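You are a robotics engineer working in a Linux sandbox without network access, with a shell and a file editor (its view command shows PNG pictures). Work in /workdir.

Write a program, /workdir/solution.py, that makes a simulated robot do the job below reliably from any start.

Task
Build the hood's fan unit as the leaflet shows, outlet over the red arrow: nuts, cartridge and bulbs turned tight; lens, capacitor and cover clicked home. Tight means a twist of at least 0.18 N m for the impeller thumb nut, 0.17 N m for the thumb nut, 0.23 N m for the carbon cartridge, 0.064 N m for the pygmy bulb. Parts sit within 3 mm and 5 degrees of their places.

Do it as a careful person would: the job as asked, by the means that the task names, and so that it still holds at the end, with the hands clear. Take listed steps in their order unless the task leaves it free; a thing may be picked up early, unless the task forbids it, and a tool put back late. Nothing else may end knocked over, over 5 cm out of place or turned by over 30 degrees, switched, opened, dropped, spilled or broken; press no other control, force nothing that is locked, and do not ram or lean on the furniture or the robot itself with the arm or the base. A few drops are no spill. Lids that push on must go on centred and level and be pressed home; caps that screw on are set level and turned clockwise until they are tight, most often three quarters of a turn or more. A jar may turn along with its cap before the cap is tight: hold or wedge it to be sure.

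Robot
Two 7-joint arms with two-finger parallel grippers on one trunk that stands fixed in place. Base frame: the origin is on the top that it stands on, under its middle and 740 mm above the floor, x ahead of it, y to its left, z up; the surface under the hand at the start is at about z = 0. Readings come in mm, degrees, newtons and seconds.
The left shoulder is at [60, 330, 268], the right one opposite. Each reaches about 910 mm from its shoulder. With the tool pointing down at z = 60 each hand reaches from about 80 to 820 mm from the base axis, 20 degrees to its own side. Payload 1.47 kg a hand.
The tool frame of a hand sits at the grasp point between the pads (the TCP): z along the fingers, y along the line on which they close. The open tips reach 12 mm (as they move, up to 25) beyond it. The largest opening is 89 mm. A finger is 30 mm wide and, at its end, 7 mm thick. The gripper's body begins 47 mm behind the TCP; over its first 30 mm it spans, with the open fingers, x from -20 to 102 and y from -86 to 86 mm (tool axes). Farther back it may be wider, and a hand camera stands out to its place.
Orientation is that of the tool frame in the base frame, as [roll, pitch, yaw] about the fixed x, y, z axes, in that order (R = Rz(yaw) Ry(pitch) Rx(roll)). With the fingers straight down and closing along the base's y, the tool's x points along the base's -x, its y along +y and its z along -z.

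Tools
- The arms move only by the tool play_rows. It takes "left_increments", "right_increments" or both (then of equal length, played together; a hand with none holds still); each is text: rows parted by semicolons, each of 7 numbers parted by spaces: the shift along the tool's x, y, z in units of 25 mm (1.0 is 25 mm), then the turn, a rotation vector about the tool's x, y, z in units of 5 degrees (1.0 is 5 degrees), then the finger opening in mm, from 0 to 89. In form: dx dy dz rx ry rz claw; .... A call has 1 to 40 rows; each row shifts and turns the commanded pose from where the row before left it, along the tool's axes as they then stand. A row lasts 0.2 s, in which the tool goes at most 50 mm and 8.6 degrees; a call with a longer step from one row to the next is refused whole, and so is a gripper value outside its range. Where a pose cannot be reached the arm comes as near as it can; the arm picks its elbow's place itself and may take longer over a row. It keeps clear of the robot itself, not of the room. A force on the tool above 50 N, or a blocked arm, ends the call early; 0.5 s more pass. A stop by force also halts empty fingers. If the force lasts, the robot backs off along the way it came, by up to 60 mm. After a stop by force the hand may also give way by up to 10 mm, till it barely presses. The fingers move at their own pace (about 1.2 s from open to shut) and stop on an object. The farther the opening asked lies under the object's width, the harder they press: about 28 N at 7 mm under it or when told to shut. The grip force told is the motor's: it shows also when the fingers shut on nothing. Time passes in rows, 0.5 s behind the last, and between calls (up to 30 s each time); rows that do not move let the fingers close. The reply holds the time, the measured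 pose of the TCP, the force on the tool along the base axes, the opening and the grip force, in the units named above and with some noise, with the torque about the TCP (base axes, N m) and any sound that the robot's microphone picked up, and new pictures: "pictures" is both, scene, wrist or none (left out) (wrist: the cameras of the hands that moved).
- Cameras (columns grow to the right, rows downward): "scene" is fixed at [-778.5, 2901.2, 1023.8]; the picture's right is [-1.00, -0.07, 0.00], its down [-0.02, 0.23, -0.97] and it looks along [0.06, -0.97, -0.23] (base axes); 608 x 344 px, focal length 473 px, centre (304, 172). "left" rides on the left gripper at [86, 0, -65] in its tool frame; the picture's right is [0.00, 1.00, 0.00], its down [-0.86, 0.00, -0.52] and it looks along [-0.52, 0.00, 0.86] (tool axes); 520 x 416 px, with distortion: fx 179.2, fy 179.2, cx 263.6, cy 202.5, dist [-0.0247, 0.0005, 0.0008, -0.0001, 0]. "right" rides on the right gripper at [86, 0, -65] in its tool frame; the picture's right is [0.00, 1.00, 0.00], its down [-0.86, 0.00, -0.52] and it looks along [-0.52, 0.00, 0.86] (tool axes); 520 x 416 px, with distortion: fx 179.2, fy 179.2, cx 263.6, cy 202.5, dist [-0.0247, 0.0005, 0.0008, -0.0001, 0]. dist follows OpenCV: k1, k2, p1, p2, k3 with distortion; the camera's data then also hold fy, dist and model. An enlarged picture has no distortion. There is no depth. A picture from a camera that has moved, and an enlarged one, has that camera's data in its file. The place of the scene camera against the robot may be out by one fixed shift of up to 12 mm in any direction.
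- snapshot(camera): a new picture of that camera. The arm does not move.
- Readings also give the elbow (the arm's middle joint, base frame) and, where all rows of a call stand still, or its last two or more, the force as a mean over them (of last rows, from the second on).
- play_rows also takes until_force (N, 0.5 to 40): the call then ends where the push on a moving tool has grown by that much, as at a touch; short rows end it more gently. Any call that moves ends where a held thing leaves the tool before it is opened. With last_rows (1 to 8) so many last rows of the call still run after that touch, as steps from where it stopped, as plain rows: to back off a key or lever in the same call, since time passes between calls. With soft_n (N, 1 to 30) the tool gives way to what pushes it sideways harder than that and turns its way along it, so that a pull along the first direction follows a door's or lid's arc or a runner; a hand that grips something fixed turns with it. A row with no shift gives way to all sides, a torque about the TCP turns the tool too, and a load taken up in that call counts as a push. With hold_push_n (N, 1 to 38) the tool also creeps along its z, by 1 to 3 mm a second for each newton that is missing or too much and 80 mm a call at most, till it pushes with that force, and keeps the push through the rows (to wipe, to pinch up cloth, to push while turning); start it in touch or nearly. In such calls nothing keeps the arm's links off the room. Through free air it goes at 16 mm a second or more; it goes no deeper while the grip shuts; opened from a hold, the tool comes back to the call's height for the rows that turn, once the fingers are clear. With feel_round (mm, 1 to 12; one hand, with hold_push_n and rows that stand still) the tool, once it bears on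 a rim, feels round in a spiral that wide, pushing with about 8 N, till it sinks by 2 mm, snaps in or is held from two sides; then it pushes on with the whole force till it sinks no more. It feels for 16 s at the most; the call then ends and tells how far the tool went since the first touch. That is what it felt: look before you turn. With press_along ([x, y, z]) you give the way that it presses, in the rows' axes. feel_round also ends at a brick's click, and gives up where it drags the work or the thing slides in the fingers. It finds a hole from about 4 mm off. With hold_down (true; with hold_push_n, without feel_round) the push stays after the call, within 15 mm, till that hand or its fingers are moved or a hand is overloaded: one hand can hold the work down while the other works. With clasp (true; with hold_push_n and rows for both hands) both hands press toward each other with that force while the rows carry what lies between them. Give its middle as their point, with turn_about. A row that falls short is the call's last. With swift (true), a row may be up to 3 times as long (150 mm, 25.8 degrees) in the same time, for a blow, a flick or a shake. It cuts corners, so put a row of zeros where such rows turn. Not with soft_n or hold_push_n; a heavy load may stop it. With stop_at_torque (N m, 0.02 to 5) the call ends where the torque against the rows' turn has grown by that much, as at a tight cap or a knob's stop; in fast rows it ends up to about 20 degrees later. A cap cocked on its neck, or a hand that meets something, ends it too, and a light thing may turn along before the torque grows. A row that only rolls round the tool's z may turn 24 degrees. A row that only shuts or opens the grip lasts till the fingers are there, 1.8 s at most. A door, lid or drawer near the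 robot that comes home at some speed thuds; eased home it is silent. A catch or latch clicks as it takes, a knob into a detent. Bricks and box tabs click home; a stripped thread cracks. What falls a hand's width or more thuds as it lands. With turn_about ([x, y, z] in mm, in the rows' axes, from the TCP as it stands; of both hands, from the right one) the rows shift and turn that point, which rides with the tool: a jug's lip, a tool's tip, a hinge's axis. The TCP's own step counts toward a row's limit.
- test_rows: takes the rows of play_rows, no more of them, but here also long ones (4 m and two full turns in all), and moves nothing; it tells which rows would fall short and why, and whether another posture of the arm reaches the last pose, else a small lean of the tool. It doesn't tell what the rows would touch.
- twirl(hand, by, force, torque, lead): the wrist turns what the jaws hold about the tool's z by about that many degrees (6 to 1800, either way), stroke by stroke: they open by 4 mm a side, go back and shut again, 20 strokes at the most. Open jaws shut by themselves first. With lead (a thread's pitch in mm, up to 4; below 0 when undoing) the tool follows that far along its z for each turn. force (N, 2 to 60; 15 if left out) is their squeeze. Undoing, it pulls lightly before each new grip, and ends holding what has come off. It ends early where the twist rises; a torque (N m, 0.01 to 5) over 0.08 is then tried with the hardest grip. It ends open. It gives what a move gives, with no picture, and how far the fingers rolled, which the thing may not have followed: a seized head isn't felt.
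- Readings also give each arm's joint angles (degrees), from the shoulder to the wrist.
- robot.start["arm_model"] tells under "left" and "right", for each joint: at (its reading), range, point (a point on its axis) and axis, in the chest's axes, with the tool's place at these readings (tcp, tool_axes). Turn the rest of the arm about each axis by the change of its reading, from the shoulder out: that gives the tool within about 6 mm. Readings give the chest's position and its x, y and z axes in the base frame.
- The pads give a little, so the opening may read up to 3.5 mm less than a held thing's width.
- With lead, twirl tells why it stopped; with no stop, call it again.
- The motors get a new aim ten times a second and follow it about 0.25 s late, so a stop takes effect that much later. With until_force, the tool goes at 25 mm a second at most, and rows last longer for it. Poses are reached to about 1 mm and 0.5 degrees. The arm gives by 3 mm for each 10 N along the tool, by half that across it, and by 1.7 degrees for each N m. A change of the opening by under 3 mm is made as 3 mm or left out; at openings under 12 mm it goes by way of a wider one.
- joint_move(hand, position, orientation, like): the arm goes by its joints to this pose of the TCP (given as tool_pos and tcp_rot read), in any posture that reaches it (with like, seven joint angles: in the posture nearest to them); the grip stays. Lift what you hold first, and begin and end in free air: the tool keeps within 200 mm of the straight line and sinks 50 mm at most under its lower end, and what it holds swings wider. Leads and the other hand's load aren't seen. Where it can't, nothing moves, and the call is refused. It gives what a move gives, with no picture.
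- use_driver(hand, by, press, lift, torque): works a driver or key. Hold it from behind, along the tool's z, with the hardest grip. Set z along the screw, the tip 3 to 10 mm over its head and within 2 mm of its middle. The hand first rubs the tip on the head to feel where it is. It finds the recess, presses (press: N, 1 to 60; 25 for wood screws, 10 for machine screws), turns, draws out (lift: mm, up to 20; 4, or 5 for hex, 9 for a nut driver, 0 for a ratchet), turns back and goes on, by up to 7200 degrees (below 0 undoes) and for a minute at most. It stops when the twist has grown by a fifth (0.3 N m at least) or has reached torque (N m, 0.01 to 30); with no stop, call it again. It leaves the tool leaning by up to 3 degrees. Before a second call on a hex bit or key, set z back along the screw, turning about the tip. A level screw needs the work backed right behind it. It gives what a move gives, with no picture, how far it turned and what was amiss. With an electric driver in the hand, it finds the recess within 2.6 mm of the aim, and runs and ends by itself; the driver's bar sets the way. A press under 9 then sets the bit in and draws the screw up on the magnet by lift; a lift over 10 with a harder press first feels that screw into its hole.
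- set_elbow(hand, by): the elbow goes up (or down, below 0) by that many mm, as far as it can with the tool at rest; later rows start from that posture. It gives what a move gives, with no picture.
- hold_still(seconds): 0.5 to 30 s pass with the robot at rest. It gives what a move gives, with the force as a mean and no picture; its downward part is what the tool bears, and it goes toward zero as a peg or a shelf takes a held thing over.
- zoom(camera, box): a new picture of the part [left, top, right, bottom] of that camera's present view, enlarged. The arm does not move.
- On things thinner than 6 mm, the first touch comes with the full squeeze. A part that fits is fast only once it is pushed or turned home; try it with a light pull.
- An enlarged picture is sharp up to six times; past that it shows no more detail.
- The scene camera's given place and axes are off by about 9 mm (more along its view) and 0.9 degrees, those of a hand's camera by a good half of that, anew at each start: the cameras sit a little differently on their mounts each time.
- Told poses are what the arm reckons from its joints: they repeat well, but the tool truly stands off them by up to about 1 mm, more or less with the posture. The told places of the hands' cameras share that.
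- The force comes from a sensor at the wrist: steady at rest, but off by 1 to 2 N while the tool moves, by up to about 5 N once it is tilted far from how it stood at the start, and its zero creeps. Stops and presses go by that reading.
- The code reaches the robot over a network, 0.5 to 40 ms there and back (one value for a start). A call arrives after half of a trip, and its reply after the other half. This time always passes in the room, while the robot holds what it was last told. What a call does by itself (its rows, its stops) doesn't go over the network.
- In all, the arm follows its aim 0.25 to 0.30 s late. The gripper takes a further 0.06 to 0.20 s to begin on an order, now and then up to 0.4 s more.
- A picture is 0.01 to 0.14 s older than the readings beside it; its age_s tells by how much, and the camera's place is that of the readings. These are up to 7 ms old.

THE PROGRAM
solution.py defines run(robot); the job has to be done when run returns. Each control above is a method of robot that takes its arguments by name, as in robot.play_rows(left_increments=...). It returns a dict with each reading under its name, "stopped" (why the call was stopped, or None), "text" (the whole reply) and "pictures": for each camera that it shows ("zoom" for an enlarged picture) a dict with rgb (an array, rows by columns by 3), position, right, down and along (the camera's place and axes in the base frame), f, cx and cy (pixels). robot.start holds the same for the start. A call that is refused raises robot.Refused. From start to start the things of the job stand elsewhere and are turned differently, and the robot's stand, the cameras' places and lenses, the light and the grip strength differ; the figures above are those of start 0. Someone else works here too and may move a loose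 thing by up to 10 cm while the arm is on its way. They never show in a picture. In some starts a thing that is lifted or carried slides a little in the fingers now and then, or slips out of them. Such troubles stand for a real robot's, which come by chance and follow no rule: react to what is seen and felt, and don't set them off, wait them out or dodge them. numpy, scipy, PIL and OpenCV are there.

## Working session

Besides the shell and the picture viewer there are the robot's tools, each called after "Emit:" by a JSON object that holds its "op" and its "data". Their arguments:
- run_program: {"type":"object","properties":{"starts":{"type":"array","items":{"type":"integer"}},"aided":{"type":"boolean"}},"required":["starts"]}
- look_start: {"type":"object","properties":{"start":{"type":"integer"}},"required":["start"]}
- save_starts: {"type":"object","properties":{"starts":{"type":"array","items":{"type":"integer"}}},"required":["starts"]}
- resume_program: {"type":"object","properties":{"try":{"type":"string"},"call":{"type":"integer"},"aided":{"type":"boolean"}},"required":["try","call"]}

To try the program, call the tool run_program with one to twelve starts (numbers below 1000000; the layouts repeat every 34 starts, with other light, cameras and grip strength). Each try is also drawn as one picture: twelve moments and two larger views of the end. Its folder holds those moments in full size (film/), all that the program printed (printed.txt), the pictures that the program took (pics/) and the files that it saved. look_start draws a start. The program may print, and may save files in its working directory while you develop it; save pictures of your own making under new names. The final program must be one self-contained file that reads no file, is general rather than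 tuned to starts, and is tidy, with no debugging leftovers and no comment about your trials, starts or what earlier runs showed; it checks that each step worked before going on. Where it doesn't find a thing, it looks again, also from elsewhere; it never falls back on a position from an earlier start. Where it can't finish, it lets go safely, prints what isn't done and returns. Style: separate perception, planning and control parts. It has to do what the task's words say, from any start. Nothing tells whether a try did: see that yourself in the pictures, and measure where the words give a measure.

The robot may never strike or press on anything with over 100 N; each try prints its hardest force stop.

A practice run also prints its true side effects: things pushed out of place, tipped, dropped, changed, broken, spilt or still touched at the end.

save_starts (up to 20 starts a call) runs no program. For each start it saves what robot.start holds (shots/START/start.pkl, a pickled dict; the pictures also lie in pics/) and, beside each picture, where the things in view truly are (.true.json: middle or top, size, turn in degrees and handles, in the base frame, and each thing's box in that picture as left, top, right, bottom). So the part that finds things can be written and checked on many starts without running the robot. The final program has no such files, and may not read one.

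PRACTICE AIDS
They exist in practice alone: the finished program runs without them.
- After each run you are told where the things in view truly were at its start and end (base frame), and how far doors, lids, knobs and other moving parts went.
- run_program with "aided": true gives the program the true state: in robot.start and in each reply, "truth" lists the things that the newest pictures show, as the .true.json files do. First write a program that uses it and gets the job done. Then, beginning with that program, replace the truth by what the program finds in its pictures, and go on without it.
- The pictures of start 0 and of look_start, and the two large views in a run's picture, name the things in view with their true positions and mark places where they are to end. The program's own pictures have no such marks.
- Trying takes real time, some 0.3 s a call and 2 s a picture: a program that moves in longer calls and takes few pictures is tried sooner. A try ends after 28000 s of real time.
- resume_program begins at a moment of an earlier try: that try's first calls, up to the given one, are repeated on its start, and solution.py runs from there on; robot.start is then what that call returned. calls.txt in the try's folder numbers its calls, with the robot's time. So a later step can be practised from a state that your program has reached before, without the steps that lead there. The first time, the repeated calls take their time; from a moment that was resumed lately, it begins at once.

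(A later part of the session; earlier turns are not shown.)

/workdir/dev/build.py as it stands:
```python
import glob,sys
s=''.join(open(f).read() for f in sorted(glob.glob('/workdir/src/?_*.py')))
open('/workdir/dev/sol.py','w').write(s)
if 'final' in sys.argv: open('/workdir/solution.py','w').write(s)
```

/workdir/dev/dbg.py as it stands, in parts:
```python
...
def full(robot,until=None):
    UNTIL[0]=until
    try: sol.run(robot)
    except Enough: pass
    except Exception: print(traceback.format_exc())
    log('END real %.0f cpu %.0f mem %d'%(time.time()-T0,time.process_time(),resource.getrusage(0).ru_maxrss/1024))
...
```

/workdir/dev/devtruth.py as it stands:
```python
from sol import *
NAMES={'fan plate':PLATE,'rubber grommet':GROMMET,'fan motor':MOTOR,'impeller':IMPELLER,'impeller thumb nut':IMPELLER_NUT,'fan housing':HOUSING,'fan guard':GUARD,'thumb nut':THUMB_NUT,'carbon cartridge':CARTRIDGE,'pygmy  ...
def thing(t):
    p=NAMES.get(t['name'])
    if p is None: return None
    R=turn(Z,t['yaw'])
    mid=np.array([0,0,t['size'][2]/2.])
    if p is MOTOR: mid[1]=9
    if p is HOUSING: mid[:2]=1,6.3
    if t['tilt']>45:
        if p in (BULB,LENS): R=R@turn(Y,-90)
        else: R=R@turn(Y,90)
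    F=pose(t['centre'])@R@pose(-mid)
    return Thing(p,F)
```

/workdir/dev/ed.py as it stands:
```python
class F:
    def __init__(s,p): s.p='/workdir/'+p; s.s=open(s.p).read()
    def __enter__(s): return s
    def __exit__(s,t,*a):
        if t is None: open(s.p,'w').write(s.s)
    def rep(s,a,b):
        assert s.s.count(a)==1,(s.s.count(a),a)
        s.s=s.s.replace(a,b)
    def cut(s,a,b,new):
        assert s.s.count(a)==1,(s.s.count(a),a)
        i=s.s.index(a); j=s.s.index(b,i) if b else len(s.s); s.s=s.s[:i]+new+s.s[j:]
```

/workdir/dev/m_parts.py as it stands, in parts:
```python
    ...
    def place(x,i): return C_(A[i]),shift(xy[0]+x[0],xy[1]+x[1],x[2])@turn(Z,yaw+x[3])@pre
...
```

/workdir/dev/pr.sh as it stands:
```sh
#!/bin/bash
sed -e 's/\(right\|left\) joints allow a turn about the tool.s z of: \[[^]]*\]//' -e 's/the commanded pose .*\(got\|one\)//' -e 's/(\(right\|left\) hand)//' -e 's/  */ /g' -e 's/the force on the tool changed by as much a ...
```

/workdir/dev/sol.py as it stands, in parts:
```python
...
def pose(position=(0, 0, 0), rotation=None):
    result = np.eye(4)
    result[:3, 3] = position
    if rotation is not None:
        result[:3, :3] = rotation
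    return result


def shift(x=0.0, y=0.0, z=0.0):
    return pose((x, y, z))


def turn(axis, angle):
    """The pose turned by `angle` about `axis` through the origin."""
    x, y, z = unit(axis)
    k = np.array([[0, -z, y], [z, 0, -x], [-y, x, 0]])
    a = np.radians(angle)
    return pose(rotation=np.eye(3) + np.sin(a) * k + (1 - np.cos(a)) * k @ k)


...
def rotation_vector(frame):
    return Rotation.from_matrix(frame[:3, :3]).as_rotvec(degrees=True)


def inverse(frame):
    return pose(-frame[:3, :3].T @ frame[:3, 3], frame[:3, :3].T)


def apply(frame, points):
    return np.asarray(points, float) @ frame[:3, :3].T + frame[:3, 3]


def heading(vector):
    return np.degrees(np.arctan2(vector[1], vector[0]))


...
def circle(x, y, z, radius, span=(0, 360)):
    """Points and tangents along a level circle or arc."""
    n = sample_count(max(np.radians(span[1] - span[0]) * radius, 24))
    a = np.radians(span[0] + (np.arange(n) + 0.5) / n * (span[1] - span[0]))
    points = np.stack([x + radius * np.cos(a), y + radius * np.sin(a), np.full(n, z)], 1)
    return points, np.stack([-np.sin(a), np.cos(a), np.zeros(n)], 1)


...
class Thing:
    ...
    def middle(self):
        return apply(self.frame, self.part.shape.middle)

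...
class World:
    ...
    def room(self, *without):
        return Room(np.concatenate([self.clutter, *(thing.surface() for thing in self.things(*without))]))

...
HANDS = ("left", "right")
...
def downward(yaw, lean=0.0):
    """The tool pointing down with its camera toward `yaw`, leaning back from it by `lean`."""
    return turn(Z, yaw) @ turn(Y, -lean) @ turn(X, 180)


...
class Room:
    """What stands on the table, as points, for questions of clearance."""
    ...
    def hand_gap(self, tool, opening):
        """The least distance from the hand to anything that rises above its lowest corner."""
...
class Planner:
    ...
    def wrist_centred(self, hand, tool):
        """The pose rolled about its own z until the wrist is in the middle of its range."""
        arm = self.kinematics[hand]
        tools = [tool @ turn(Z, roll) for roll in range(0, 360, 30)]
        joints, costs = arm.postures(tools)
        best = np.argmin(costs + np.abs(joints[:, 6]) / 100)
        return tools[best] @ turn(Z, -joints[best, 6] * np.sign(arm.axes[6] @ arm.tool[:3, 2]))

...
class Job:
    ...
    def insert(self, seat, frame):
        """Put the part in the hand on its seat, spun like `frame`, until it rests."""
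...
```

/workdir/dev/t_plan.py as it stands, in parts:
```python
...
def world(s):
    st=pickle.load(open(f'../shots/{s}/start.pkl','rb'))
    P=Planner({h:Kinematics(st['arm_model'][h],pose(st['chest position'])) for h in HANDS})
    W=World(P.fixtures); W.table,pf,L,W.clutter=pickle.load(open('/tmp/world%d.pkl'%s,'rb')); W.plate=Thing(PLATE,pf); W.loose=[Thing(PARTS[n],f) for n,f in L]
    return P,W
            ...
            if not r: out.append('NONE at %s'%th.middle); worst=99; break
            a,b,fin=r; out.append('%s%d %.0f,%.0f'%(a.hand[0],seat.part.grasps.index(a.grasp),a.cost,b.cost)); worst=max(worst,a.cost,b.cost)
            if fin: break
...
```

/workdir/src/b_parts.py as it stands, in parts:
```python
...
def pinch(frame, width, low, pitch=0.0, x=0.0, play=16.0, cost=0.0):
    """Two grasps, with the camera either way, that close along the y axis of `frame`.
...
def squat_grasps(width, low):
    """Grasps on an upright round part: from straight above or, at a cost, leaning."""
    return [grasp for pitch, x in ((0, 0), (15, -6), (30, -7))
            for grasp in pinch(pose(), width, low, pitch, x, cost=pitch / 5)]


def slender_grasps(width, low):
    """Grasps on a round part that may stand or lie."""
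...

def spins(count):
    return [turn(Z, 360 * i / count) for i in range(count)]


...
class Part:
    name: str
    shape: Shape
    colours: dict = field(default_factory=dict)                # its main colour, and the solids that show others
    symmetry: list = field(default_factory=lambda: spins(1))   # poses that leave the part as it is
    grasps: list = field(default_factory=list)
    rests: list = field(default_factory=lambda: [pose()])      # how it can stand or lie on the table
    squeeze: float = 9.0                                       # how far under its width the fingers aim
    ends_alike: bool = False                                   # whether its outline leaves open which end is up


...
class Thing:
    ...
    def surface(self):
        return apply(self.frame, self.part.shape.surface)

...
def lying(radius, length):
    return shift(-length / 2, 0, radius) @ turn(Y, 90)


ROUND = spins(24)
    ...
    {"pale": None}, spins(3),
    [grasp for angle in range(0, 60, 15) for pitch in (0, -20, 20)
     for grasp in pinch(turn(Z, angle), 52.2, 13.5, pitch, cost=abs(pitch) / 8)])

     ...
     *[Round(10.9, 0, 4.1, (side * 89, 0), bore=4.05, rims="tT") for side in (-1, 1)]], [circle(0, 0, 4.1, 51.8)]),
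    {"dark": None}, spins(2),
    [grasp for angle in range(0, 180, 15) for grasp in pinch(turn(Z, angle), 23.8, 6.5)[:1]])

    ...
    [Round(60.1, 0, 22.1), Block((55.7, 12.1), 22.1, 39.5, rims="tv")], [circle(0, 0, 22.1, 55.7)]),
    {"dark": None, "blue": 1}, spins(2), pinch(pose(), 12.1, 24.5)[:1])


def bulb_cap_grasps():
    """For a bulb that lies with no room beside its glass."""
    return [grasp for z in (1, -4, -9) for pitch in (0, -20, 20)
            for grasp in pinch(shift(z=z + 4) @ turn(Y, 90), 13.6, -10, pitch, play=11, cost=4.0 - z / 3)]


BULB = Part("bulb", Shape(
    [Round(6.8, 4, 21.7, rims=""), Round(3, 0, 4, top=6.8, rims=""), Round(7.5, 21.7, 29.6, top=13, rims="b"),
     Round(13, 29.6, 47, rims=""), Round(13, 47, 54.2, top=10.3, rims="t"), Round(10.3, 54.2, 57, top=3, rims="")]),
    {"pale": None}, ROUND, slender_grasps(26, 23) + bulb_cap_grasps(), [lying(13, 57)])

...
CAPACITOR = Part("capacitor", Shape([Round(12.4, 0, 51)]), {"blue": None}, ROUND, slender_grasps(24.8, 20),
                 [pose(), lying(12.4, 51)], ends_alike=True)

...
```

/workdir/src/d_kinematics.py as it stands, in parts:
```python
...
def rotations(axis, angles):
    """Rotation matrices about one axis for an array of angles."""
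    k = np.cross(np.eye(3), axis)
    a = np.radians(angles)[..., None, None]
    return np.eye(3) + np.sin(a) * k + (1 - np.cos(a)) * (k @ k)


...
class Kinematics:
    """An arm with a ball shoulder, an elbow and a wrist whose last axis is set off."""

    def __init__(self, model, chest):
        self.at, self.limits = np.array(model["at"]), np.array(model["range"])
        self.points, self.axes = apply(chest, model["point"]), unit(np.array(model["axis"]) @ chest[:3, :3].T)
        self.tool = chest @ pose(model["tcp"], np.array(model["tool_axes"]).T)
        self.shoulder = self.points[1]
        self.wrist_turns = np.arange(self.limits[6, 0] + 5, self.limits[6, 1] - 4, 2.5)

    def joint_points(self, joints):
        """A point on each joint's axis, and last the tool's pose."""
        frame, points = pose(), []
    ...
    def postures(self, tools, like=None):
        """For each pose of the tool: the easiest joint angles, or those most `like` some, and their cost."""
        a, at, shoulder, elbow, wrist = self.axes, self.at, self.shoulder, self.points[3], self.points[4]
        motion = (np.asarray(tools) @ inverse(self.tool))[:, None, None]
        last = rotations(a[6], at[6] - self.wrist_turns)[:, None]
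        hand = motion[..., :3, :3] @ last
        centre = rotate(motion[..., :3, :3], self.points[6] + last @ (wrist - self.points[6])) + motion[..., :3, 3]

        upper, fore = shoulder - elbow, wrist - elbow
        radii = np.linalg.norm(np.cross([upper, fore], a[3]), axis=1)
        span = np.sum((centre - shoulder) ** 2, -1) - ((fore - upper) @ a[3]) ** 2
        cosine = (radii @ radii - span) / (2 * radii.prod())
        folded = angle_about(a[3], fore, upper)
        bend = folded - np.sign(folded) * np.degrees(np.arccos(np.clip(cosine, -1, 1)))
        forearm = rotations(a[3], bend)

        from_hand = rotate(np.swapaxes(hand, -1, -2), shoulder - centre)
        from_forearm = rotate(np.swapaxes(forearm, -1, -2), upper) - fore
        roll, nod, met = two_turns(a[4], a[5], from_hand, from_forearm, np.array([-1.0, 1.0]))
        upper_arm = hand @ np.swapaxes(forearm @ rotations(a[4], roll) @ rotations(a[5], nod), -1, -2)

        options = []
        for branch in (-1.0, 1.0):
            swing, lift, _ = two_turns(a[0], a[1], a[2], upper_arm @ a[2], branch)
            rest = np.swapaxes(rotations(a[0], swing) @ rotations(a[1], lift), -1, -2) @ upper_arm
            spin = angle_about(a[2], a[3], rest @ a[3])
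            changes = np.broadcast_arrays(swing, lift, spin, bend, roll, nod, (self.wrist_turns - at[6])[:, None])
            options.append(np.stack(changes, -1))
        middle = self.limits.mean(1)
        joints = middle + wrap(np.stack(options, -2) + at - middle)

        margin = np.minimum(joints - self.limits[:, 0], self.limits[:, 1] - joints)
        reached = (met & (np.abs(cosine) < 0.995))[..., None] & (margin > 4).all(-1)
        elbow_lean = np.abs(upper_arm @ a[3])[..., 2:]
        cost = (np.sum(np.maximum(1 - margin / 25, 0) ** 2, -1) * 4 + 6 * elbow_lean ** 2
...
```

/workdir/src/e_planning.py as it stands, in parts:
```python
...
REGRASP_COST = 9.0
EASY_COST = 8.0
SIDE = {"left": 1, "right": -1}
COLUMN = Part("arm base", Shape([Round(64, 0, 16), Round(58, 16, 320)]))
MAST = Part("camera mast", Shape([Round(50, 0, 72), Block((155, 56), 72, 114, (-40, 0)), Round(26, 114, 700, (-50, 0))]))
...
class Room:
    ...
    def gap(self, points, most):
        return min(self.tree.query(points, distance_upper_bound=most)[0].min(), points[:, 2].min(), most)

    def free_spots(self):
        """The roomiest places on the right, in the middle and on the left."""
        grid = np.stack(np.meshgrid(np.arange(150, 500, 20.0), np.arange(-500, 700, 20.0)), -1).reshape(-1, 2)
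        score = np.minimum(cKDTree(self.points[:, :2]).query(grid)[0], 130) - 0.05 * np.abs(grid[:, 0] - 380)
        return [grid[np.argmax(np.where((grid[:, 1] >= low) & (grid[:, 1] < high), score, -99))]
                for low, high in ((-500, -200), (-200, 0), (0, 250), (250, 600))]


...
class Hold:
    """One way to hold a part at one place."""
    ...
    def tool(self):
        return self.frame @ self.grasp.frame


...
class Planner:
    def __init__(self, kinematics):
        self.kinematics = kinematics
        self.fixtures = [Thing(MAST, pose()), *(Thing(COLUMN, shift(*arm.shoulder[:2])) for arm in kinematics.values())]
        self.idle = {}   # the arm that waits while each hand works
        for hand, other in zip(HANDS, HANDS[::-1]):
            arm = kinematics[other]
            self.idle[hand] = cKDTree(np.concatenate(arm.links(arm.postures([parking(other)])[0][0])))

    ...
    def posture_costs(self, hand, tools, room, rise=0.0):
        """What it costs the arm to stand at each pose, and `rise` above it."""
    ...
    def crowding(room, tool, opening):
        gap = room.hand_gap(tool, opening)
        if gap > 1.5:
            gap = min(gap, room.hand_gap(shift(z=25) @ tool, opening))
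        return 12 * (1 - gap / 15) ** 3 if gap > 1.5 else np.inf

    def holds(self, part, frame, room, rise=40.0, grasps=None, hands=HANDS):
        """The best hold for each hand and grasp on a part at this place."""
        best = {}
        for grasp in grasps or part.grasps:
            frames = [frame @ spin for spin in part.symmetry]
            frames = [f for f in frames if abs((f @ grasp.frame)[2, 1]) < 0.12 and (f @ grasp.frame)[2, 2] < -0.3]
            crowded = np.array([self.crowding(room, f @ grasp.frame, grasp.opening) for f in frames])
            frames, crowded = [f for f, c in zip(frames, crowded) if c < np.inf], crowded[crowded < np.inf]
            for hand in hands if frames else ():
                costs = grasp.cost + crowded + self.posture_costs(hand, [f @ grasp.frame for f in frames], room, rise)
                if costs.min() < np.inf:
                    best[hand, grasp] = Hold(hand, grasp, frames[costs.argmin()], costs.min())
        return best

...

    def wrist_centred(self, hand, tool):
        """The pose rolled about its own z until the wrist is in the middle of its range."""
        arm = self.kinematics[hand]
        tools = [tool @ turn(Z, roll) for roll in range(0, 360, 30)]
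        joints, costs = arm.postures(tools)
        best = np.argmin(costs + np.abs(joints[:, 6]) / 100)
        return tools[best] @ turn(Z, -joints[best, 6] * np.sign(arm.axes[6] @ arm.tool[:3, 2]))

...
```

Emit:
{"op": "run_program", "data": {"starts": [8]}}

```text
start 8: the program ran to its end; ended at 130 s after 133 calls; force stops 0; side effects: none; picture: runs/030_start8/film.png
truly, at the start (base frame, mm): fan plate middle [305.0, -125.0, 60.0], turned -83.0 degrees; rubber grommet middle [248.0, 89.0, 5.0], turned -14.0 degrees; rubber grommet middle [363.0, 80.0, 5.0], turned -54.0 degrees; fan motor middle [441.0, 364.0, 30.0], turned -63.0 degrees; impeller middle [263.0, 235.0, 18.0], turned -92.0 degrees; fan housing middle [506.0, 189.0, 45.0], turned -92.0 degrees; fan guard middle [264.0, -459.0, 11.0], turned 6.0 degrees; impeller thumb nut middle [149.0, 254.0, 14.0], turned -148.0 degrees; thumb nut middle [366.0, -600.0, 9.0], turned -13.0 degrees; thumb nut middle [523.0, -572.0, 9.0], turned -23.0 degrees; carbon cartridge middle [456.0, -382.0, 20.0], turned 8.0 degrees; pygmy bulb middle [307.0, 91.0, 13.0], turned 83.0 degrees; pygmy bulb middle [163.0, 95.0, 13.0], turned 94.0 degrees; lamp lens middle [503.0, -492.0, 38.0], turned -88.0 degrees; capacitor middle [496.0, -209.0, 12.0], turned -174.0 degrees; terminal cover middle [508.0, -124.0, 11.0], turned -79.0 degrees
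truly, at the end (base frame, mm): fan plate middle [305.0, -125.0, 60.0], turned -83.0 degrees; rubber grommet middle [248.0, 89.0, 5.0], turned -14.0 degrees; rubber grommet middle [363.0, 80.0, 5.0], turned -54.0 degrees; fan motor middle [441.0, 364.0, 30.0], turned -63.0 degrees; impeller middle [263.0, 235.0, 18.0], turned -92.0 degrees; fan housing middle [506.0, 189.0, 45.0], turned -92.0 degrees; fan guard middle [264.0, -459.0, 11.0], turned 6.0 degrees; impeller thumb nut middle [149.0, 254.0, 14.0], turned -148.0 degrees; thumb nut middle [366.0, -600.0, 9.0], turned -13.0 degrees; thumb nut middle [523.0, -572.0, 9.0], turned -23.0 degrees; carbon cartridge middle [456.0, -382.0, 20.0], turned 8.0 degrees; pygmy bulb middle [307.0, 91.0, 13.0], turned 83.0 degrees; pygmy bulb middle [163.0, 95.0, 13.0], turned 94.0 degrees; lamp lens middle [503.0, -492.0, 38.0], turned -88.0 degrees; capacitor middle [496.0, -209.0, 12.0], turned -174.0 degrees; terminal cover middle [508.0, -124.0, 11.0], turned -79.0 degrees
 66, 0]
180 180 15 h 270 c 3.2 [-101, -28, 51, 172, 31, 47, 157] [-98, -54, 25, 145, 14, 99, 155] [-95, -41, 41, 169, 28, 63, 157]
180 180 30 h 270 c 2.0 [15, -24, -81, 159, -27, 60, -157] [-3, -47, -41, 137, -14, 108, -149] [2, -33, -65, 157, -26, 73, -154]
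180 45 -20 h 270 c 1.9 [-46, -18, -3, 172, -17, 44, -20] [-43, -46, -1, 146, -10, 97, -29] [-45, -31, -3, 170, -14, 59, -23]
[91 73] REFUSED joint_move was refused: it found no way there; nothing moved
180 90 20 h 220 c 2.7 [-68, 8, -27, 157, -141, -33, 17] [-82, -21, -4, 144, -162, -66, 54] [-81, -2, -10, 155, -154, -40, 36]
[96 83] REFUSED joint_move was refused: it found no way there; nothing moved
[97 83] REFUSED joint_move was refused: it found no way there; nothing moved
[98 83] REFUSED joint_move was refused: it found no way there; nothing moved
[98 83] 210 0 0 no jump
[99 83] REFUSED joint_move was refused: it found no way there; nothing moved
[100 83] REFUSED joint_move was refused: it found no way there; nothing moved
[101 83] REFUSED joint_move was refused: it found no way there; nothing moved
[101 83] 210 90 0 no jump
[102 83] REFUSED joint_move was refused: it found no way there; nothing moved
[103 83] REFUSED joint_move was refused: it found no way there; nothing moved
[104 83] REFUSED joint_move was refused: it found no way there; nothing moved
[104 83] 210 -60 0 no jump
[105 83] REFUSED joint_move was refused: it found no way there; nothing moved
[106 83] REFUSED joint_move was refused: it found no way there; nothing moved
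[107 83] REFUSED joint_move was refused: it found no way there; nothing moved
[107 83] 210 135 0 no jump
[108 83] REFUSED joint_move was refused: it found no way there; nothing moved
[109 83] REFUSED joint_move was refused: it found no way there; nothing moved
210 0 -15 h 170 c 0.9 [-60, -13, 0, 167, 0, 41, 0] [-59, -37, 0, 157, 0, 74, 0] [-58, -25, -1, 165, 0, 54, 0]
210 0 -30 h 270 c 0.0 [-59, 0, 0, 154, 0, 55, 0] [-58, -26, -1, 134, 0, 101, 0] [-56, -9, -3, 153, 0, 66, 0]
210 180 15 h 270 c 2.2 [-7, -24, -60, 166, -30, 46, -157] [-15, -50, -31, 141, -17, 97, -154] [-13, -37, -51, 164, -30, 61, -155]
210 180 30 h 270 c 2.0 [32, 24, -87, 153, 26, 60, 157] [53, 46, -130, 132, 17, 108, 146] [44, 37, -102, 151, 31, 76, 150]
210 45 -20 h 270 c 0.8 [-44, -12, -7, 166, -19, 43, -20] [-43, -39, -3, 142, -12, 94, -29] [-43, -23, -7, 164, -16, 57, -22]
210 90 20 h 270 c 2.3 [-66, 12, -26, 152, -139, -35, 20] [-80, -18, -2, 133, -161, -74, 60] [-79, 1, -8, 149, -152, -41, 39]
```

```bash
cd /workdir && cat runs/030_start8/printed.txt | tr -d ',' | cut -c1-200
```

```text
105 0 -30 h 270 c 4.8 [-60 -20 0 175 0 55 0] [-58 -49 -1 148 0 111 1] [-57 -34 -3 172 -1 71 1]
[6 11] REFUSED joint_move was refused: it found no way there; nothing moved
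[7 11] REFUSED joint_move was refused: it found no way there; nothing moved
[8 11] REFUSED joint_move was refused: it found no way there; nothing moved
[8 11] 105 45 -20 no jump
[9 11] REFUSED joint_move was refused: it found no way there; nothing moved
[10 11] REFUSED joint_move was refused: it found no way there; nothing moved
[11 11] REFUSED joint_move was refused: it found no way there; nothing moved
[11 11] 125 0 0 no jump
[12 11] REFUSED joint_move was refused: it found no way there; nothing moved
[13 11] REFUSED joint_move was refused: it found no way there; nothing moved
[14 11] REFUSED joint_move was refused: it found no way there; nothing moved
[14 11] 125 -60 0 no jump
[15 11] REFUSED joint_move was refused: it found no way there; nothing moved
[16 11] REFUSED joint_move was refused: it found no way there; nothing moved
[17 11] REFUSED joint_move was refused: it found no way there; nothing moved
[17 11] 125 135 0 no jump
[18 11] REFUSED joint_move was refused: it found no way there; nothing moved
[19 11] REFUSED joint_move was refused: it found no way there; nothing moved
[20 11] REFUSED joint_move was refused: it found no way there; nothing moved
[20 11] 125 0 -15 no jump
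125 0 -30 h 270 c 1.5 [-60 -16 0 171 0 54 0] [-57 -44 -1 145 0 108 1] [-57 -28 -2 169 -1 69 1]
[25 16] REFUSED joint_move was refused: it found no way there; nothing moved
125 180 30 h 220 c 3.0 [-112 -28 62 170 28 60 157] [-101 -53 33 153 13 103 153] [-80 -31 23 169 10 70 170]
[30 23] REFUSED joint_move was refused: it found no way there; nothing moved
[31 23] REFUSED joint_move was refused: it found no way there; nothing moved
[32 23] REFUSED joint_move was refused: it found no way there; nothing moved
[32 23] 125 45 -20 no jump
[33 23] REFUSED joint_move was refused: it found no way there; nothing moved
[34 23] REFUSED joint_move was refused: it found no way there; nothing moved
[35 23] REFUSED joint_move was refused: it found no way there; nothing moved
[35 23] 150 0 0 no jump
[36 23] REFUSED joint_move was refused: it found no way there; nothing moved
[37 23] REFUSED joint_move was refused: it found no way there; nothing moved
[38 23] REFUSED joint_move was refused: it found no way there; nothing moved
[38 23] 150 90 0 no jump
[39 23] REFUSED joint_move was refused: it found no way there; nothing moved
[40 23] REFUSED joint_move was refused: it found no way there; nothing moved
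[41 23] REFUSED joint_move was refused: it found no way there; nothing moved
[41 23] 150 -60 0 no jump
[42 23] REFUSED joint_move was refused: it found no way there; nothing moved
[43 23] REFUSED joint_move was refused: it found no way there; nothing moved
[44 23] REFUSED joint_move was refused: it found no way there; nothing moved
[44 23] 150 135 0 no jump
[45 23] REFUSED joint_move was refused: it found no way there; nothing moved
[46 23] REFUSED joint_move was refused: it found no way there; nothing moved
[47 23] REFUSED joint_move was refused: it found no way there; nothing moved
[47 23] 150 0 -15 no jump
150 0 -30 h 270 c 0.7 [-60 -10 0 166 0 54 0] [-57 -39 -1 142 0 106 1] [-56 -22 -3 164 -1 67 1]
150 180 30 h 270 c 2.4 [2 -25 -70 165 -27 59 -157] [-13 -49 -33 142 -11 109 -152] [-11 -34 -53 163 -23 72 -157]
[56 38] REFUSED joint_move was refused: it found no way there; nothing moved
[57 38] REFUSED joint_move was refused: it found no way there; nothing moved
[58 38] REFUSED joint_move was refused: it found no way there; nothing moved
[58 38] 150 90 20 no jump
[59 38] REFUSED joint_move was refused: it found no way there; nothing moved
[60 38] REFUSED joint_move was refused: it found no way there; nothing moved
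[61 38] REFUSED joint_move was refused: it found no way there; nothing moved
[61 38] 180 0 0 no jump
[62 38] REFUSED joint_move was refused: it found no way there; nothing moved
[63 38] REFUSED joint_move was refused: it found no way there; nothing moved
[64 38] REFUSED joint_move was refused: it found no way there; nothing moved
[64 38] 180 90 0 no jump
[65 38] REFUSED joint_move was refused: it found no way there; nothing moved
[66 38] REFUSED joint_move was refused: it found no way there; nothing moved
[67 38] REFUSED joint_move was refused: it found no way there; nothing moved
[67 38] 180 -60 0 no jump
[68 38] REFUSED joint_move was refused: it found no way there; nothing moved
[69 38] REFUSED joint_move was refused: it found no way there; nothing moved
[70 38] REFUSED joint_move was refused: it found no way there; nothing moved
[70 38] 180 135 0 no jump
180 0 -15 h 270 c 2.7 [-60 -20 0 173 0 42 0] [-59 -47 0 146 0 96 0] [-57 -33 -2 170 -1 57 1]
180 0 -30 h 270 c 0.2 [-59 -5 0 160 0 54 0] [-56 -32 -2 138 0 103 1] [-57 -15 -2 159 0 66 0]
180 180 15 h 270 c 3.2 [-101 -28 51 172 31 47 157] [-98 -54 25 145 14 99 155] [-95 -41 41 169 28 63 157]
180 180 30 h 270 c 2.0 [15 -24 -81 159 -27 60 -157] [-3 -47 -41 137 -14 108 -149] [2 -33 -65 157 -26 73 -154]
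180 45 -20 h 270 c 1.9 [-46 -18 -3 172 -17 44 -20] [-43 -46 -1 146 -10 97 -29] [-45 -31 -3 170 -14 59 -23]
[91 73] REFUSED joint_move was refused: it found no way there; nothing moved
180 90 20 h 220 c 2.7 [-68 8 -27 157 -141 -33 17] [-82 -21 -4 144 -162 -66 54] [-81 -2 -10 155 -154 -40 36]
[96 83] REFUSED joint_move was refused: it found no way there; nothing moved
[97 83] REFUSED joint_move was refused: it found no way there; nothing moved
[98 83] REFUSED joint_move was refused: it found no way there; nothing moved
[98 83] 210 0 0 no jump
[99 83] REFUSED joint_move was refused: it found no way there; nothing moved
[100 83] REFUSED joint_move was refused: it found no way there; nothing moved
[101 83] REFUSED joint_move was refused: it found no way there; nothing moved
[101 83] 210 90 0 no jump
[102 83] REFUSED joint_move was refused: it found no way there; nothing moved
[103 83] REFUSED joint_move was refused: it found no way there; nothing moved
[104 83] REFUSED joint_move was refused: it found no way there; nothing moved
[104 83] 210 -60 0 no jump
[105 83] REFUSED joint_move was refused: it found no way there; nothing moved
[106 83] REFUSED joint_move was refused: it found no way there; nothing moved
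[107 83] REFUSED joint_move was refused: it found no way there; nothing moved
[107 83] 210 135 0 no jump
[108 83] REFUSED joint_move was refused: it found no way there; nothing moved
[109 83] REFUSED joint_move was refused: it found no way there; nothing moved
210 0 -15 h 170 c 0.9 [-60 -13 0 167 0 41 0] [-59 -37 0 157 0 74 0] [-58 -25 -1 165 0 54 0]
210 0 -30 h 270 c 0.0 [-59 0 0 154 0 55 0] [-58 -26 -1 134 0 101 0] [-56 -9 -3 153 0 66 0]
210 180 15 h 270 c 2.2 [-7 -24 -60 166 -30 46 -157] [-15 -50 -31 141 -17 97 -154] [-13 -37 -51 164 -30 61 -155]
210 180 30 h 270 c 2.0 [32 24 -87 153 26 60 157] [53 46 -130 132 17 108 146] [44 37 -102 151 31 76 150]
210 45 -20 h 270 c 0.8 [-44 -12 -7 166 -19 43 -20] [-43 -39 -3 142 -12 94 -29] [-43 -23 -7 164 -16 57 -22]
210 90 20 h 270 c 2.3 [-66 12 -26 152 -139 -35 20] [-80 -18 -2 133 -161 -74 60] [-79 1 -8 149 -152 -41 39]
```

```bash
cd /workdir && dev/pr.sh 028_start2 170 | grep -E "turned|fitted (imp.*nut|thumb|cart|bulb)" | awk '/fitted/{print "  <= " $4,$5,$6; next} {printf "%s%d:%s ", ($5=="True"?"*":""), $4, $6}'; for s in 5 7; do dev/pr.sh 028_start$s 170 | grep -E "turned|fitted (imp.*nut|thumb|cart|bulb)" | awk '/fitted/{print "  <= " $4,$5,$6; next} {printf "%s%d:%s ", ($5=="True"?"*":""), $4, $6}'; done; grep -n -B1 -A3 "fingers met" runs/028_start2/printed.txt; cat dev/mont.py
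```

```text
47:0.0 300:0.0 300:0.0 300:0.0 300:0.0 300:0.0 300:0.0 300:0.0 *14:-0.08 *4:0.1 *4:0.1 *4:0.16 *4:0.19 *4:0.22 *4:0.21 *4:0.14 *4:0.17 *4:0.26 *4:0.28   <= impeller nut True
278:0.0 300:0.0 300:0.0 300:0.0 300:0.0 300:0.0 300:0.0 *102:-0.12 *5:0.11 *4:0.14 *4:0.17 *4:0.18 *4:0.27   <= thumb nut 1
92:0.0 300:0.0 300:0.0 300:0.0 299:0.0 300:0.0 300:0.0 *262:-0.1 *4:-0.01 *4:0.12 *4:0.19 *4:0.12 *4:0.13 *4:0.27   <= thumb nut 2
32:0.0 *89:-0.125 *0:0.155 *0:0.165 *0:0.165 *0:0.195 *0:0.195 *0:0.235 *0:0.205 *0:0.225 *0:0.255 *0:0.225 *0:0.235 *0:0.235 *0:0.605   <= cartridge True [0.38
119:0.0 119:0.0 119:0.0 119:0.0 *47:-0.06 *2:0.1 *2:0.08 *2:0.1 *2:0.09 *2:0.28   <= bulb 1 True
129:0.0 129:0.0 130:0.0 130:0.0 *6:-0.06 *2:0.09 *2:0.11 *2:0.1 *2:0.1 *1:0.47   <= bulb 2 True
244:0.0 300:0.0 300:0.0 300:0.0 300:0.0 300:0.0 300:0.0 *118:-0.12 *4:0.09 *4:0.12 *4:0.19 *4:0.22 *4:0.25 *4:0.31   <= impeller nut True
114:0.0 300:0.0 300:0.0 300:0.0 299:0.0 300:0.0 299:0.0 *249:-0.11 *4:0.11 *4:0.13 *4:0.15 *4:0.19 *4:0.28   <= impeller nut True
127-[338 449] confirm guard [-0.12  0.22] 0.909 329 0.0
128:guard: the fingers met something above the guard; looking again
129-[346 460] confirm guard [-0.2  -1.11] 0.933 371 0.0
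130-[346 460] confirm thumb nut [-1.25  1.55] 0.957 92 0.152
131-[346 460] confirm thumb nut [-0.59  1.58] 0.954 109 0.022
import sys,cv2,numpy as np
def mont(files,out,cols,scale=1.0,labels=None):
    ims=[cv2.imread(f) if isinstance(f,str) else f for f in files]
    h=max(i.shape[0] for i in ims); w=max(i.shape[1] for i in ims)
    rows=(len(ims)+cols-1)//cols
    M=np.zeros((rows*h,cols*w,3),np.uint8)
    for k,i in enumerate(ims):
        i=i.copy()
        if labels: cv2.putText(i,str(labels[k]),(3,14),0,0.5,(0,255,255),1)
        M[k//cols*h:k//cols*h+i.shape[0],k%cols*w:k%cols*w+i.shape[1]]=i
    if scale!=1: M=cv2.resize(M,None,fx=scale,fy=scale,interpolation=cv2.INTER_AREA if scale<1 else cv2.INTER_CUBIC)
    cv2.imwrite(out,M)
if __name__=='__main__':
    mont(sys.argv[4:],sys.argv[1],int(sys.argv[2]),float(sys.argv[3]),[f.split('/')[-1][:-4] for f in sys.argv[4:]])
```

```bash
cd /workdir/dev && cat > /tmp/e.py <<'EOF'
import sys; sys.path.insert(0,'/workdir/dev')
from ed import F
with F('src/d_kinematics.py') as f:
    f.rep('''    """An arm with a ball shoulder, an elbow and a wrist whose last axis is set off."""''',
'''    """An arm with a ball shoulder, an elbow and a wrist whose last axis is set off.

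    The wrist is only ever bent one way: the robot rarely finds its way into the other postures, or out of them.
    """''')
    f.rep('''        self.shoulder = self.points[1]
''','''        self.shoulder, self.limits[5, 0] = self.points[1], 0
''')
    f.rep("last = rotations(a[6], at[6] - self.wrist_turns)[:, None]","last = rotations(a[6], at[6] - self.wrist_turns)")
    f.rep("[:, None, None]\n        last","[:, None]\n        last")
    f.rep("from_hand, from_forearm, np.array([-1.0, 1.0]))","from_hand, from_forearm, BRANCH)")
    f.rep("(self.wrist_turns - at[6])[:, None])","self.wrist_turns - at[6])")
EOF
cp ../src/d_kinematics.py /tmp/dk_old.py; python /tmp/e.py; python build.py; cat > t_b.py <<'EOF'
from t_plan import *
for s in (0,7,16,23):
  P,W=world(s)
  for h in HANDS:
    K=P.kinematics[h]
    tools=[shift(*np.random.uniform([100,-600,20],[600,600,300]))@downward(np.random.uniform(0,360),np.random.uniform(-60,60)) for i in range(200)]
    for b in (-1.,1.):
        sol.BRANCH=b
        q,c=K.postures(tools); print(s,h,b,np.isfinite(c).sum(),end=' | ')
  print()
EOF
OMP_NUM_THREADS=1 python t_b.py
```

```text
Traceback (most recent call last):
  File "/workdir/dev/t_b.py", line 3, in <module>
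    P,W=world(s)
        ~~~~~^^^
  File "/workdir/dev/t_plan.py", line 7, in world
    P=Planner({h:Kinematics(st['arm_model'][h],pose(st['chest position'])) for h in HANDS})
  File "/workdir/dev/sol.py", line 1190, in __init__
    self.idle[hand] = cKDTree(np.concatenate(arm.links(arm.postures([parking(other)])[0][0])))
                                                       ~~~~~~~~~~~~^^^^^^^^^^^^^^^^^^
  File "/workdir/dev/sol.py", line 1058, in postures
    roll, nod, met = two_turns(a[4], a[5], from_hand, from_forearm, BRANCH)
                                                                    ^^^^^^
NameError: name 'BRANCH' is not defined
```

```bash
cd /workdir/dev && sed -i '1a sol.BRANCH=1.' t_b.py && sed -i 's/^  P,W=world(s)/  sol.BRANCH=1.; P,W=world(s)/' t_b.py && OMP_NUM_THREADS=1 python t_b.py
```

```text
0 left -1.0 76 | 0 left 1.0 125 | 0 right -1.0 129 | 0 right 1.0 76 | 
7 left -1.0 65 | 7 left 1.0 125 | 7 right -1.0 122 | 7 right 1.0 79 | 
16 left -1.0 87 | 16 left 1.0 132 | 16 right -1.0 128 | 16 right 1.0 91 | 
23 left -1.0 86 | 23 left 1.0 125 | 23 right -1.0 141 | 23 right 1.0 94 | 
```

```bash
cd /workdir/dev && cp /tmp/dk_old.py ../src/d_kinematics.py && cat > /tmp/e.py <<'EOF'
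import sys; sys.path.insert(0,'/workdir/dev')
from ed import F
with F('src/d_kinematics.py') as f:
    f.rep('''    """An arm with a ball shoulder, an elbow and a wrist whose last axis is set off."""''',
'''    """An arm with a ball shoulder, an elbow and a wrist whose last axis is set off.

    The wrist is only ever bent one way, since the joints have hardly a way into the other postures or out of them.
    """''')
    f.rep('''        self.shoulder = self.points[1]
''','''        self.shoulder, self.limits[5, 0] = self.points[1], 0
''')
with F('src/b_parts.py') as f:
    f.rep("for pitch, x in ((0, 0), (15, -6), (30, -7))","for pitch, x in ((0, 0), (15, -6), (30, -7), (45, -8))")
    f.rep('''def spins(count):''','''def cramped_grasps(*sections):
    """Grasps with hardly any play on a lying round part, across these sections (height, width) of it."""
    return [grasp for z, width in sections for pitch in (0, -20, 20, -40, 40)
            for grasp in pinch(shift(z=z) @ turn(Y, 90), width, -5.5, pitch, -9 * np.sign(pitch), 7, abs(pitch) / 15)]


def spins(count):''')
    f.rep('''    squeeze: float = 9.0 ''','''    last_resorts: list = field(default_factory=list)           # grasps for where there is no room for the others
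    squeeze: float = 9.0 ''')
    f.cut('def bulb_cap_grasps','BULB = Part','')
    f.rep('slender_grasps(26, 23) + bulb_cap_grasps(), [lying(13, 57)])','slender_grasps(26, 23), [lying(13, 57)], cramped_grasps((39, 26)) + CAP_GRASPS)')
    f.rep('BULB = Part','''CAP_GRASPS = [grasp for z in (5, 0, -5) for pitch in (0, -20, 20)
              for grasp in pinch(shift(z=z) @ turn(Y, 90), 13.6, -8, pitch, play=9, cost=2 - z / 4)]
BULB = Part''')
    f.rep("[pose(), lying(12.4, 51)], ends_alike=True)","[pose(), lying(12.4, 51)], cramped_grasps((15, 24.8), (36, 24.8)), ends_alike=True)")
    f.rep("for pitch in (0, -20, 20)\n     for grasp in pinch(turn(Z, angle), 52.2","for pitch in (0, -17, 17, -32, 32)\n     for grasp in pinch(turn(Z, angle), 52.2")
    f.rep("for pitch in (0, -20, 20)\n     for grasp in pinch(shift(y=48.2)","for pitch in (0, -17, 17, -32, 32)\n     for grasp in pinch(shift(y=48.2)")
    f.rep("[grasp for angle in range(0, 180, 15) for grasp in pinch(turn(Z, angle), 23.8, 6.5)[:1]])","[grasp for angle in range(0, 180, 15) for pitch, x in ((0, 0), (-25, 7), (25, -7))\n     for grasp in pinch(turn(Z, angle), 23.8, 6.5, pitch, x, cost=abs(pitch) / 6)[:1]])")
    f.rep("spins(2), pinch(pose(), 12.1, 24.5)[:1])","spins(2),\n    [pinch(pose(), 12.1, 24.5, pitch, cost=abs(pitch) / 4)[0] for pitch in (0, -20, 20)])")
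with F('src/e_planning.py') as f:
    f.cut('    def holds(self','    def wrist_centred','''    def holds(self, grasps, symmetry, frame, room, rise=40.0):
        """The best hold for each hand and grasp on a part at this place."""
        best = {}
        for grasp in grasps:
            tools = frame @ np.array(symmetry) @ grasp.frame
            spins = np.flatnonzero((np.abs(tools[:, 2, 1]) < 0.55) & (tools[:, 2, 2] < -0.3))
            awkward = np.array([self.crowding(room, tool, grasp.opening) + 15 * abs(tool[2, 1]) for tool in tools[spins]])
            spins, awkward = spins[awkward < np.inf], awkward[awkward < np.inf]
            for hand in HANDS if len(spins) else ():
                costs = (grasp.cost + awkward + self.posture_costs(hand, tools[spins], room, rise)
                         + [SETBACK_COST * self.setbacks_near(hand, tool) for tool in tools[spins]])
                if costs.min() < np.inf:
                    best[hand, grasp] = Hold(hand, grasp, frame @ symmetry[spins[costs.argmin()]], costs.min())
        return best

    def setbacks_near(self, hand, tool):
        return sum(hand == other and math.dist(tool[:3, 3], failed[:3, 3]) < 25
                   and np.linalg.norm(rotation_vector(inverse(failed) @ tool)) < 25 for other, failed in self.setbacks)

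    def stopovers(self, part, grasps, room):
        """The holds at each of the places where a part could be set down on its way."""
        found = []
        for spot, rest in itertools.product(room.free_spots(), part.rests):
            round_part = part.symmetry is ROUND and rest[2, 2] > 0.9
            for yaw in range(0, 1 if round_part else 360, 45):
                frame = shift(*spot) @ turn(Z, yaw) @ rest
                if room.gap(apply(frame, part.shape.surface[::5]) + 12 * Z, 12) >= 11.5:
                    found.append(self.holds(grasps, part.symmetry, frame, room))
        return found

    def transfer(self, thing, goal, rise, room):
        """The next pick and place toward the goal: two holds, and whether the second is at the goal."""
        def cheapest(holds):
            return min([(hold.cost + onward[key][0], i, key) for i, (key, hold) in enumerate(holds.items())
                        if key in onward], default=(np.inf, 0, None))

        part = thing.part
        picks = self.holds(part.grasps, part.symmetry, thing.frame, room)
        if not any(hold.cost < EASY_COST for hold in picks.values()):
            picks |= self.holds(part.last_resorts, part.symmetry, thing.frame, room)
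        goals = self.holds(part.grasps, part.symmetry, goal, room, rise)
        onward = {key: (hold.cost, hold) for key, hold in goals.items()}
        if picks and goals and cheapest(picks)[0] > REGRASP_COST + EASY_COST:
            best = [hold.grasp for holds in (picks, goals) for hold in sorted(holds.values(), key=lambda hold: hold.cost)[:6]]
            stopovers = self.stopovers(part, dict.fromkeys(best + part.grasps * (len(part.rests) > 2)), room)
            for _ in range(3):
                for holds in stopovers:
                    rest = cheapest(holds)[0] + REGRASP_COST
                    for key, hold in holds.items():
                        if rest + hold.cost < onward.get(key, (np.inf,))[0]:
                            onward[key] = rest + hold.cost, hold
        key = cheapest(picks)[2]
        return key and (picks[key], onward[key][1], onward[key][1] is goals.get(key))

''')
    f.rep("EASY_COST = 8.0\n","EASY_COST = 8.0\nSETBACK_COST = 7.0\n")
    f.rep("        self.idle = {} ","        self.setbacks = []   # hands and poses at which something went wrong\n        self.idle = {}     ")
EOF
python /tmp/e.py; python build.py; sed -i "s/seat.part.grasps.index(a.grasp)/(seat.part.grasps+seat.part.last_resorts).index(a.grasp)/" t_plan.py; (OMP_NUM_THREADS=1 python t_plan.py 0 1 10 11 > /tmp/pa.txt 2>&1 & OMP_NUM_THREADS=1 python t_plan.py 17 23 24 7 > /tmp/pb.txt 2>&1; wait); cat /tmp/pa.txt /tmp/pb.txt
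```

```text
0 82s housing: l8 7,13 | thumb nut 1: r3 3,3 > SWEEP 0 | capacitor: l11 0,0 > l3 1,1 | lens: r20 1,1 > l16 3,3
1 69s bulb 1: r11 13,0 > r5 1,1 | lens: r12 4,1 > r17 3,3
10 78s bulb 1: NONE at [559.  47.  13.] | bulb 2: l8 1,1 > l3 1,1 | capacitor: r8 1,1 > r3 1,1 | lens: r12 2,1 > r23 3,3
11 67s bulb 1: r14 6,1 > r5 1,1 | lens: r19 1,1 > r23 3,3
17 78s bulb 2: l10 11,0 > r6 1,1 | lens: r12 2,1 > r10 3,3
23 52s bulb 1: l14 9,2 > l5 1,1 | cover: l5 5,16
24 59s bulb 2: NONE at [510. -52.  13.] | lens: r12 1,1 > r23 3,3
7 64s lens: r13 1,1 > l10 3,3
```

```bash
cd /workdir/dev && cat > t_a.py <<'EOF'
from t_plan import *
ims=[]
for s,at in ((10,(559,47)),(24,(510,-52)),(0,None),(23,None)):
    P,W=world(s)
    if at is None:
        for seat in STEPS[:8 if s==0 else 13]:
            W.mounted[seat]=seat.frame
            th=[t for t in W.loose if t.part is seat.part][0]; W.loose.remove(th)
        at=(W.plate.frame@STEPS[8 if s==0 else 13].frame)[:2,3]; k=0.6
    else: k=2.2
    im=np.full((400,400,3),255,np.uint8)
    pts=W.room().points; pts=pts[np.argsort(pts[:,2])]
    for p in pts:
        u,v=200-(p[1]-at[1])*k,200-(p[0]-at[0])*k
        c=cv2.applyColorMap(np.uint8([[min(255,p[2]*(4 if k>1 else 1.5))]]),cv2.COLORMAP_JET)[0,0]
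        cv2.circle(im,(int(u),int(v)),2 if k>1 else 1,c.tolist(),-1)
    cv2.drawMarker(im,(200,200),(0,0,0)); ims.append(im)
    print(s,W.plate.middle,at,[(t.part.name,t.middle,round(heading(t.frame[:2,0 if t.part is HOLDER else 2]))) for t in W.loose if t.part in (BULB,HOLDER)])
    if s==0:
        seat=STEPS[8]; goal=W.plate.frame@seat.frame; g=seat.part.grasps[0]; room=W.room()
        for h in HANDS:
            m=P.wrist_centred(h,goal@g.frame); tools=[m@turn(Z,r) for r in range(-150,151,30)]
            print(h,P.kinematics[h].postures(tools)[1],P.posture_costs(h,tools,room,40),[round(room.hand_gap(t,34)) for t in tools],P.kinematics[h].postures(tools)[0][5])
cv2.imwrite('../v/a.png',np.vstack([np.hstack(ims[:2]),np.hstack(ims[2:])]))
EOF
OMP_NUM_THREADS=1 python t_a.py
```

```text
Still running in the background as job /tmp/bash_jobs.1000/d60b1c8360fb (pid 6089).
```

View /workdir/v/a.png

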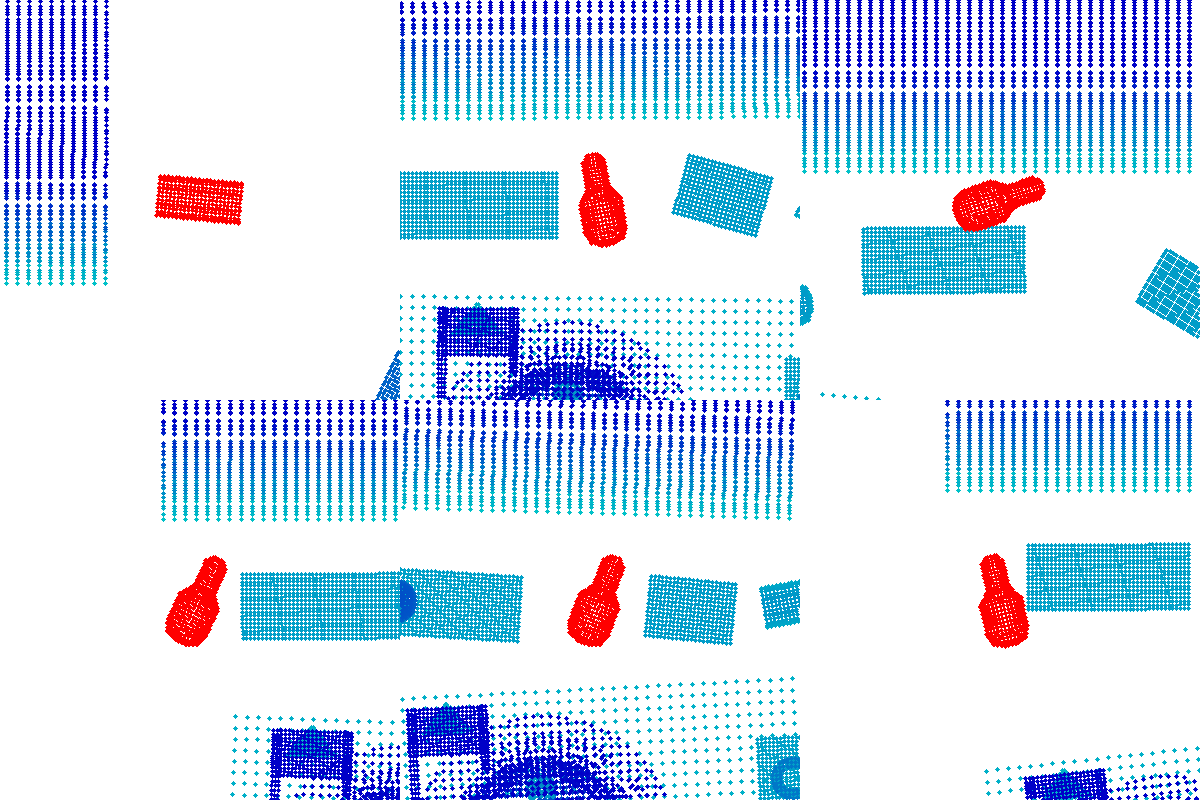

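```bash
kill -- -$(cat /tmp/bash_jobs.1000/d60b1c8360fb/pid); cd /workdir/dev && cat > t_a.py <<'EOF'
from t_plan import *
def mount(W,n):
    for seat in STEPS[:n]:
        W.mounted[seat]=seat.frame
        th=[t for t in W.loose if t.part is seat.part][0]; W.loose.remove(th)
for s,at in ((10,(559,47)),(24,(510,-52)),(1,(524,-196)),(17,(527,359))):
    P,W=world(s); mount(W,11)
    th=min(W.loose,key=lambda t:np.linalg.norm(t.middle[:2]-at)); room=W.room(th)
    room=Room(room.points[np.linalg.norm(room.points-th.middle,axis=1)<330])
    fam={}
    for z in (12,5,0,-5):
        for pitch in (0,-20,20,-40,40):
            for low in (-7,-3.5): fam['cap',z,pitch,low]=pinch(shift(z=z)@turn(Y,90),13.6,low,pitch,play=6)
    for z in (39,48,56):
        for pitch in (0,-20,20,-40,40):
            fam['glass',z,pitch]=pinch(shift(z=z)@turn(Y,90),26,-5,pitch,-9*np.sign(pitch)*(z<50),play=6)
    for x in (-8,0,8):
        for pitch in (0,):
            fam['long',x]=pinch(shift(z=28.5)@turn(Y,90)@turn(Z,90),57,-5,pitch,x,play=8)
    out=[]
    for k,gs in fam.items():
        best=(-9,0)
        for g in gs:
            for sp in ROUND:
                t=th.frame@sp@g.frame
                if abs(t[2,1])<0.55 and t[2,2]<-0.5: best=max(best,(round(room.hand_gap(t,g.opening),1),round(np.degrees(np.arccos(-t[2,2])))))
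        out.append((best,k))
    print(s,[(float(b[0]),b[1],*k) for b,k in sorted(out,key=lambda e:-e[0][0])[:9]],flush=True)
P,W=world(0); mount(W,8); print(W.plate.middle)
seat=STEPS[8]; goal=W.plate.frame@seat.frame; g=seat.part.grasps[0]; room=W.room()
for h in HANDS:
    m=P.wrist_centred(h,goal@g.frame); tools=[m@turn(Z,r) for r in range(-150,151,30)]
    print(h,goal[:3,3],P.kinematics[h].postures(tools)[1],P.posture_costs(h,tools,room,40),[round(room.hand_gap(t,34)) for t in tools],P.kinematics[h].postures(tools)[0][5])
EOF
OMP_NUM_THREADS=1 timeout 300 python t_a.py
```

```text
10 [(3.0, 36, 'cap', -5, -20, -3.5), (2.2, 48, 'cap', 5, 40, -3.5), (1.6, 36, 'cap', -5, 20, -3.5), (1.4, 48, 'cap', -5, 40, -3.5), (1.3, 36, 'cap', 5, 20, -3.5), (1.2, 48, 'cap', 0, 40, -3.5), (0.6, 36, 'cap', 0, 20, -3.5), (0.5, 30, 'cap', 0, 0, -3.5), (0.5, 30, 'cap', -5, 0, -3.5)]
24 [(14.7, 0, 'long', 8), (10.1, 36, 'cap', -5, 20, -3.5), (9.0, 36, 'cap', 0, 20, -3.5), (8.2, 36, 'cap', 5, 20, -3.5), (8.2, 0, 'long', 0), (8.1, 45, 'long', -8), (6.9, 36, 'cap', 12, 20, -3.5), (6.4, 48, 'cap', 12, 40, -3.5), (5.0, 25, 'cap', 0, 20, -7)]
1 [(9.4, 30, 'long', 8), (9.1, 15, 'long', 0), (8.3, 25, 'cap', 12, -20, -3.5), (7.6, 15, 'long', -8), (7.4, 25, 'cap', 5, -20, -3.5), (7.2, 30, 'cap', 12, 0, -3.5), (7.2, 30, 'cap', 5, 0, -3.5), (7.0, 25, 'cap', 12, -20, -7), (6.7, 25, 'cap', 0, -20, -3.5)]
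17 [(15.0, 42, 'glass', 56, -40), (11.7, 42, 'glass', 48, -40), (11.3, 25, 'glass', 56, -20), (9.1, 48, 'cap', 12, -40, -3.5), (8.4, 42, 'glass', 39, -40), (8.3, 15, 'glass', 56, 0), (8.3, 15, 'long', 8), (7.3, 25, 'glass', 56, 20), (7.1, 25, 'glass', 48, 20)]
[324. 268.  62.]
left [189. 292. 106.] [9. 9. 9. 9. 9. 9. 9. 9. 9. 9. 9.] [inf inf inf inf inf inf inf inf inf inf inf] [7, 8, 12, 14, 14, 9, 7, 8, 11, -7, -13] [-109.  112.  134.  177.  -47.  114.    0.]
right [189. 292. 106.] [0. 0. 0. 0. 0. 0. 0. 0. 0. 0. 0.] [inf inf inf inf inf inf inf inf inf inf inf] [9, 6, -7, -11, 9, 8, 9, 13, 14, 14, 9] [77. 37.  2. 80. -1. 63.  0.]
```

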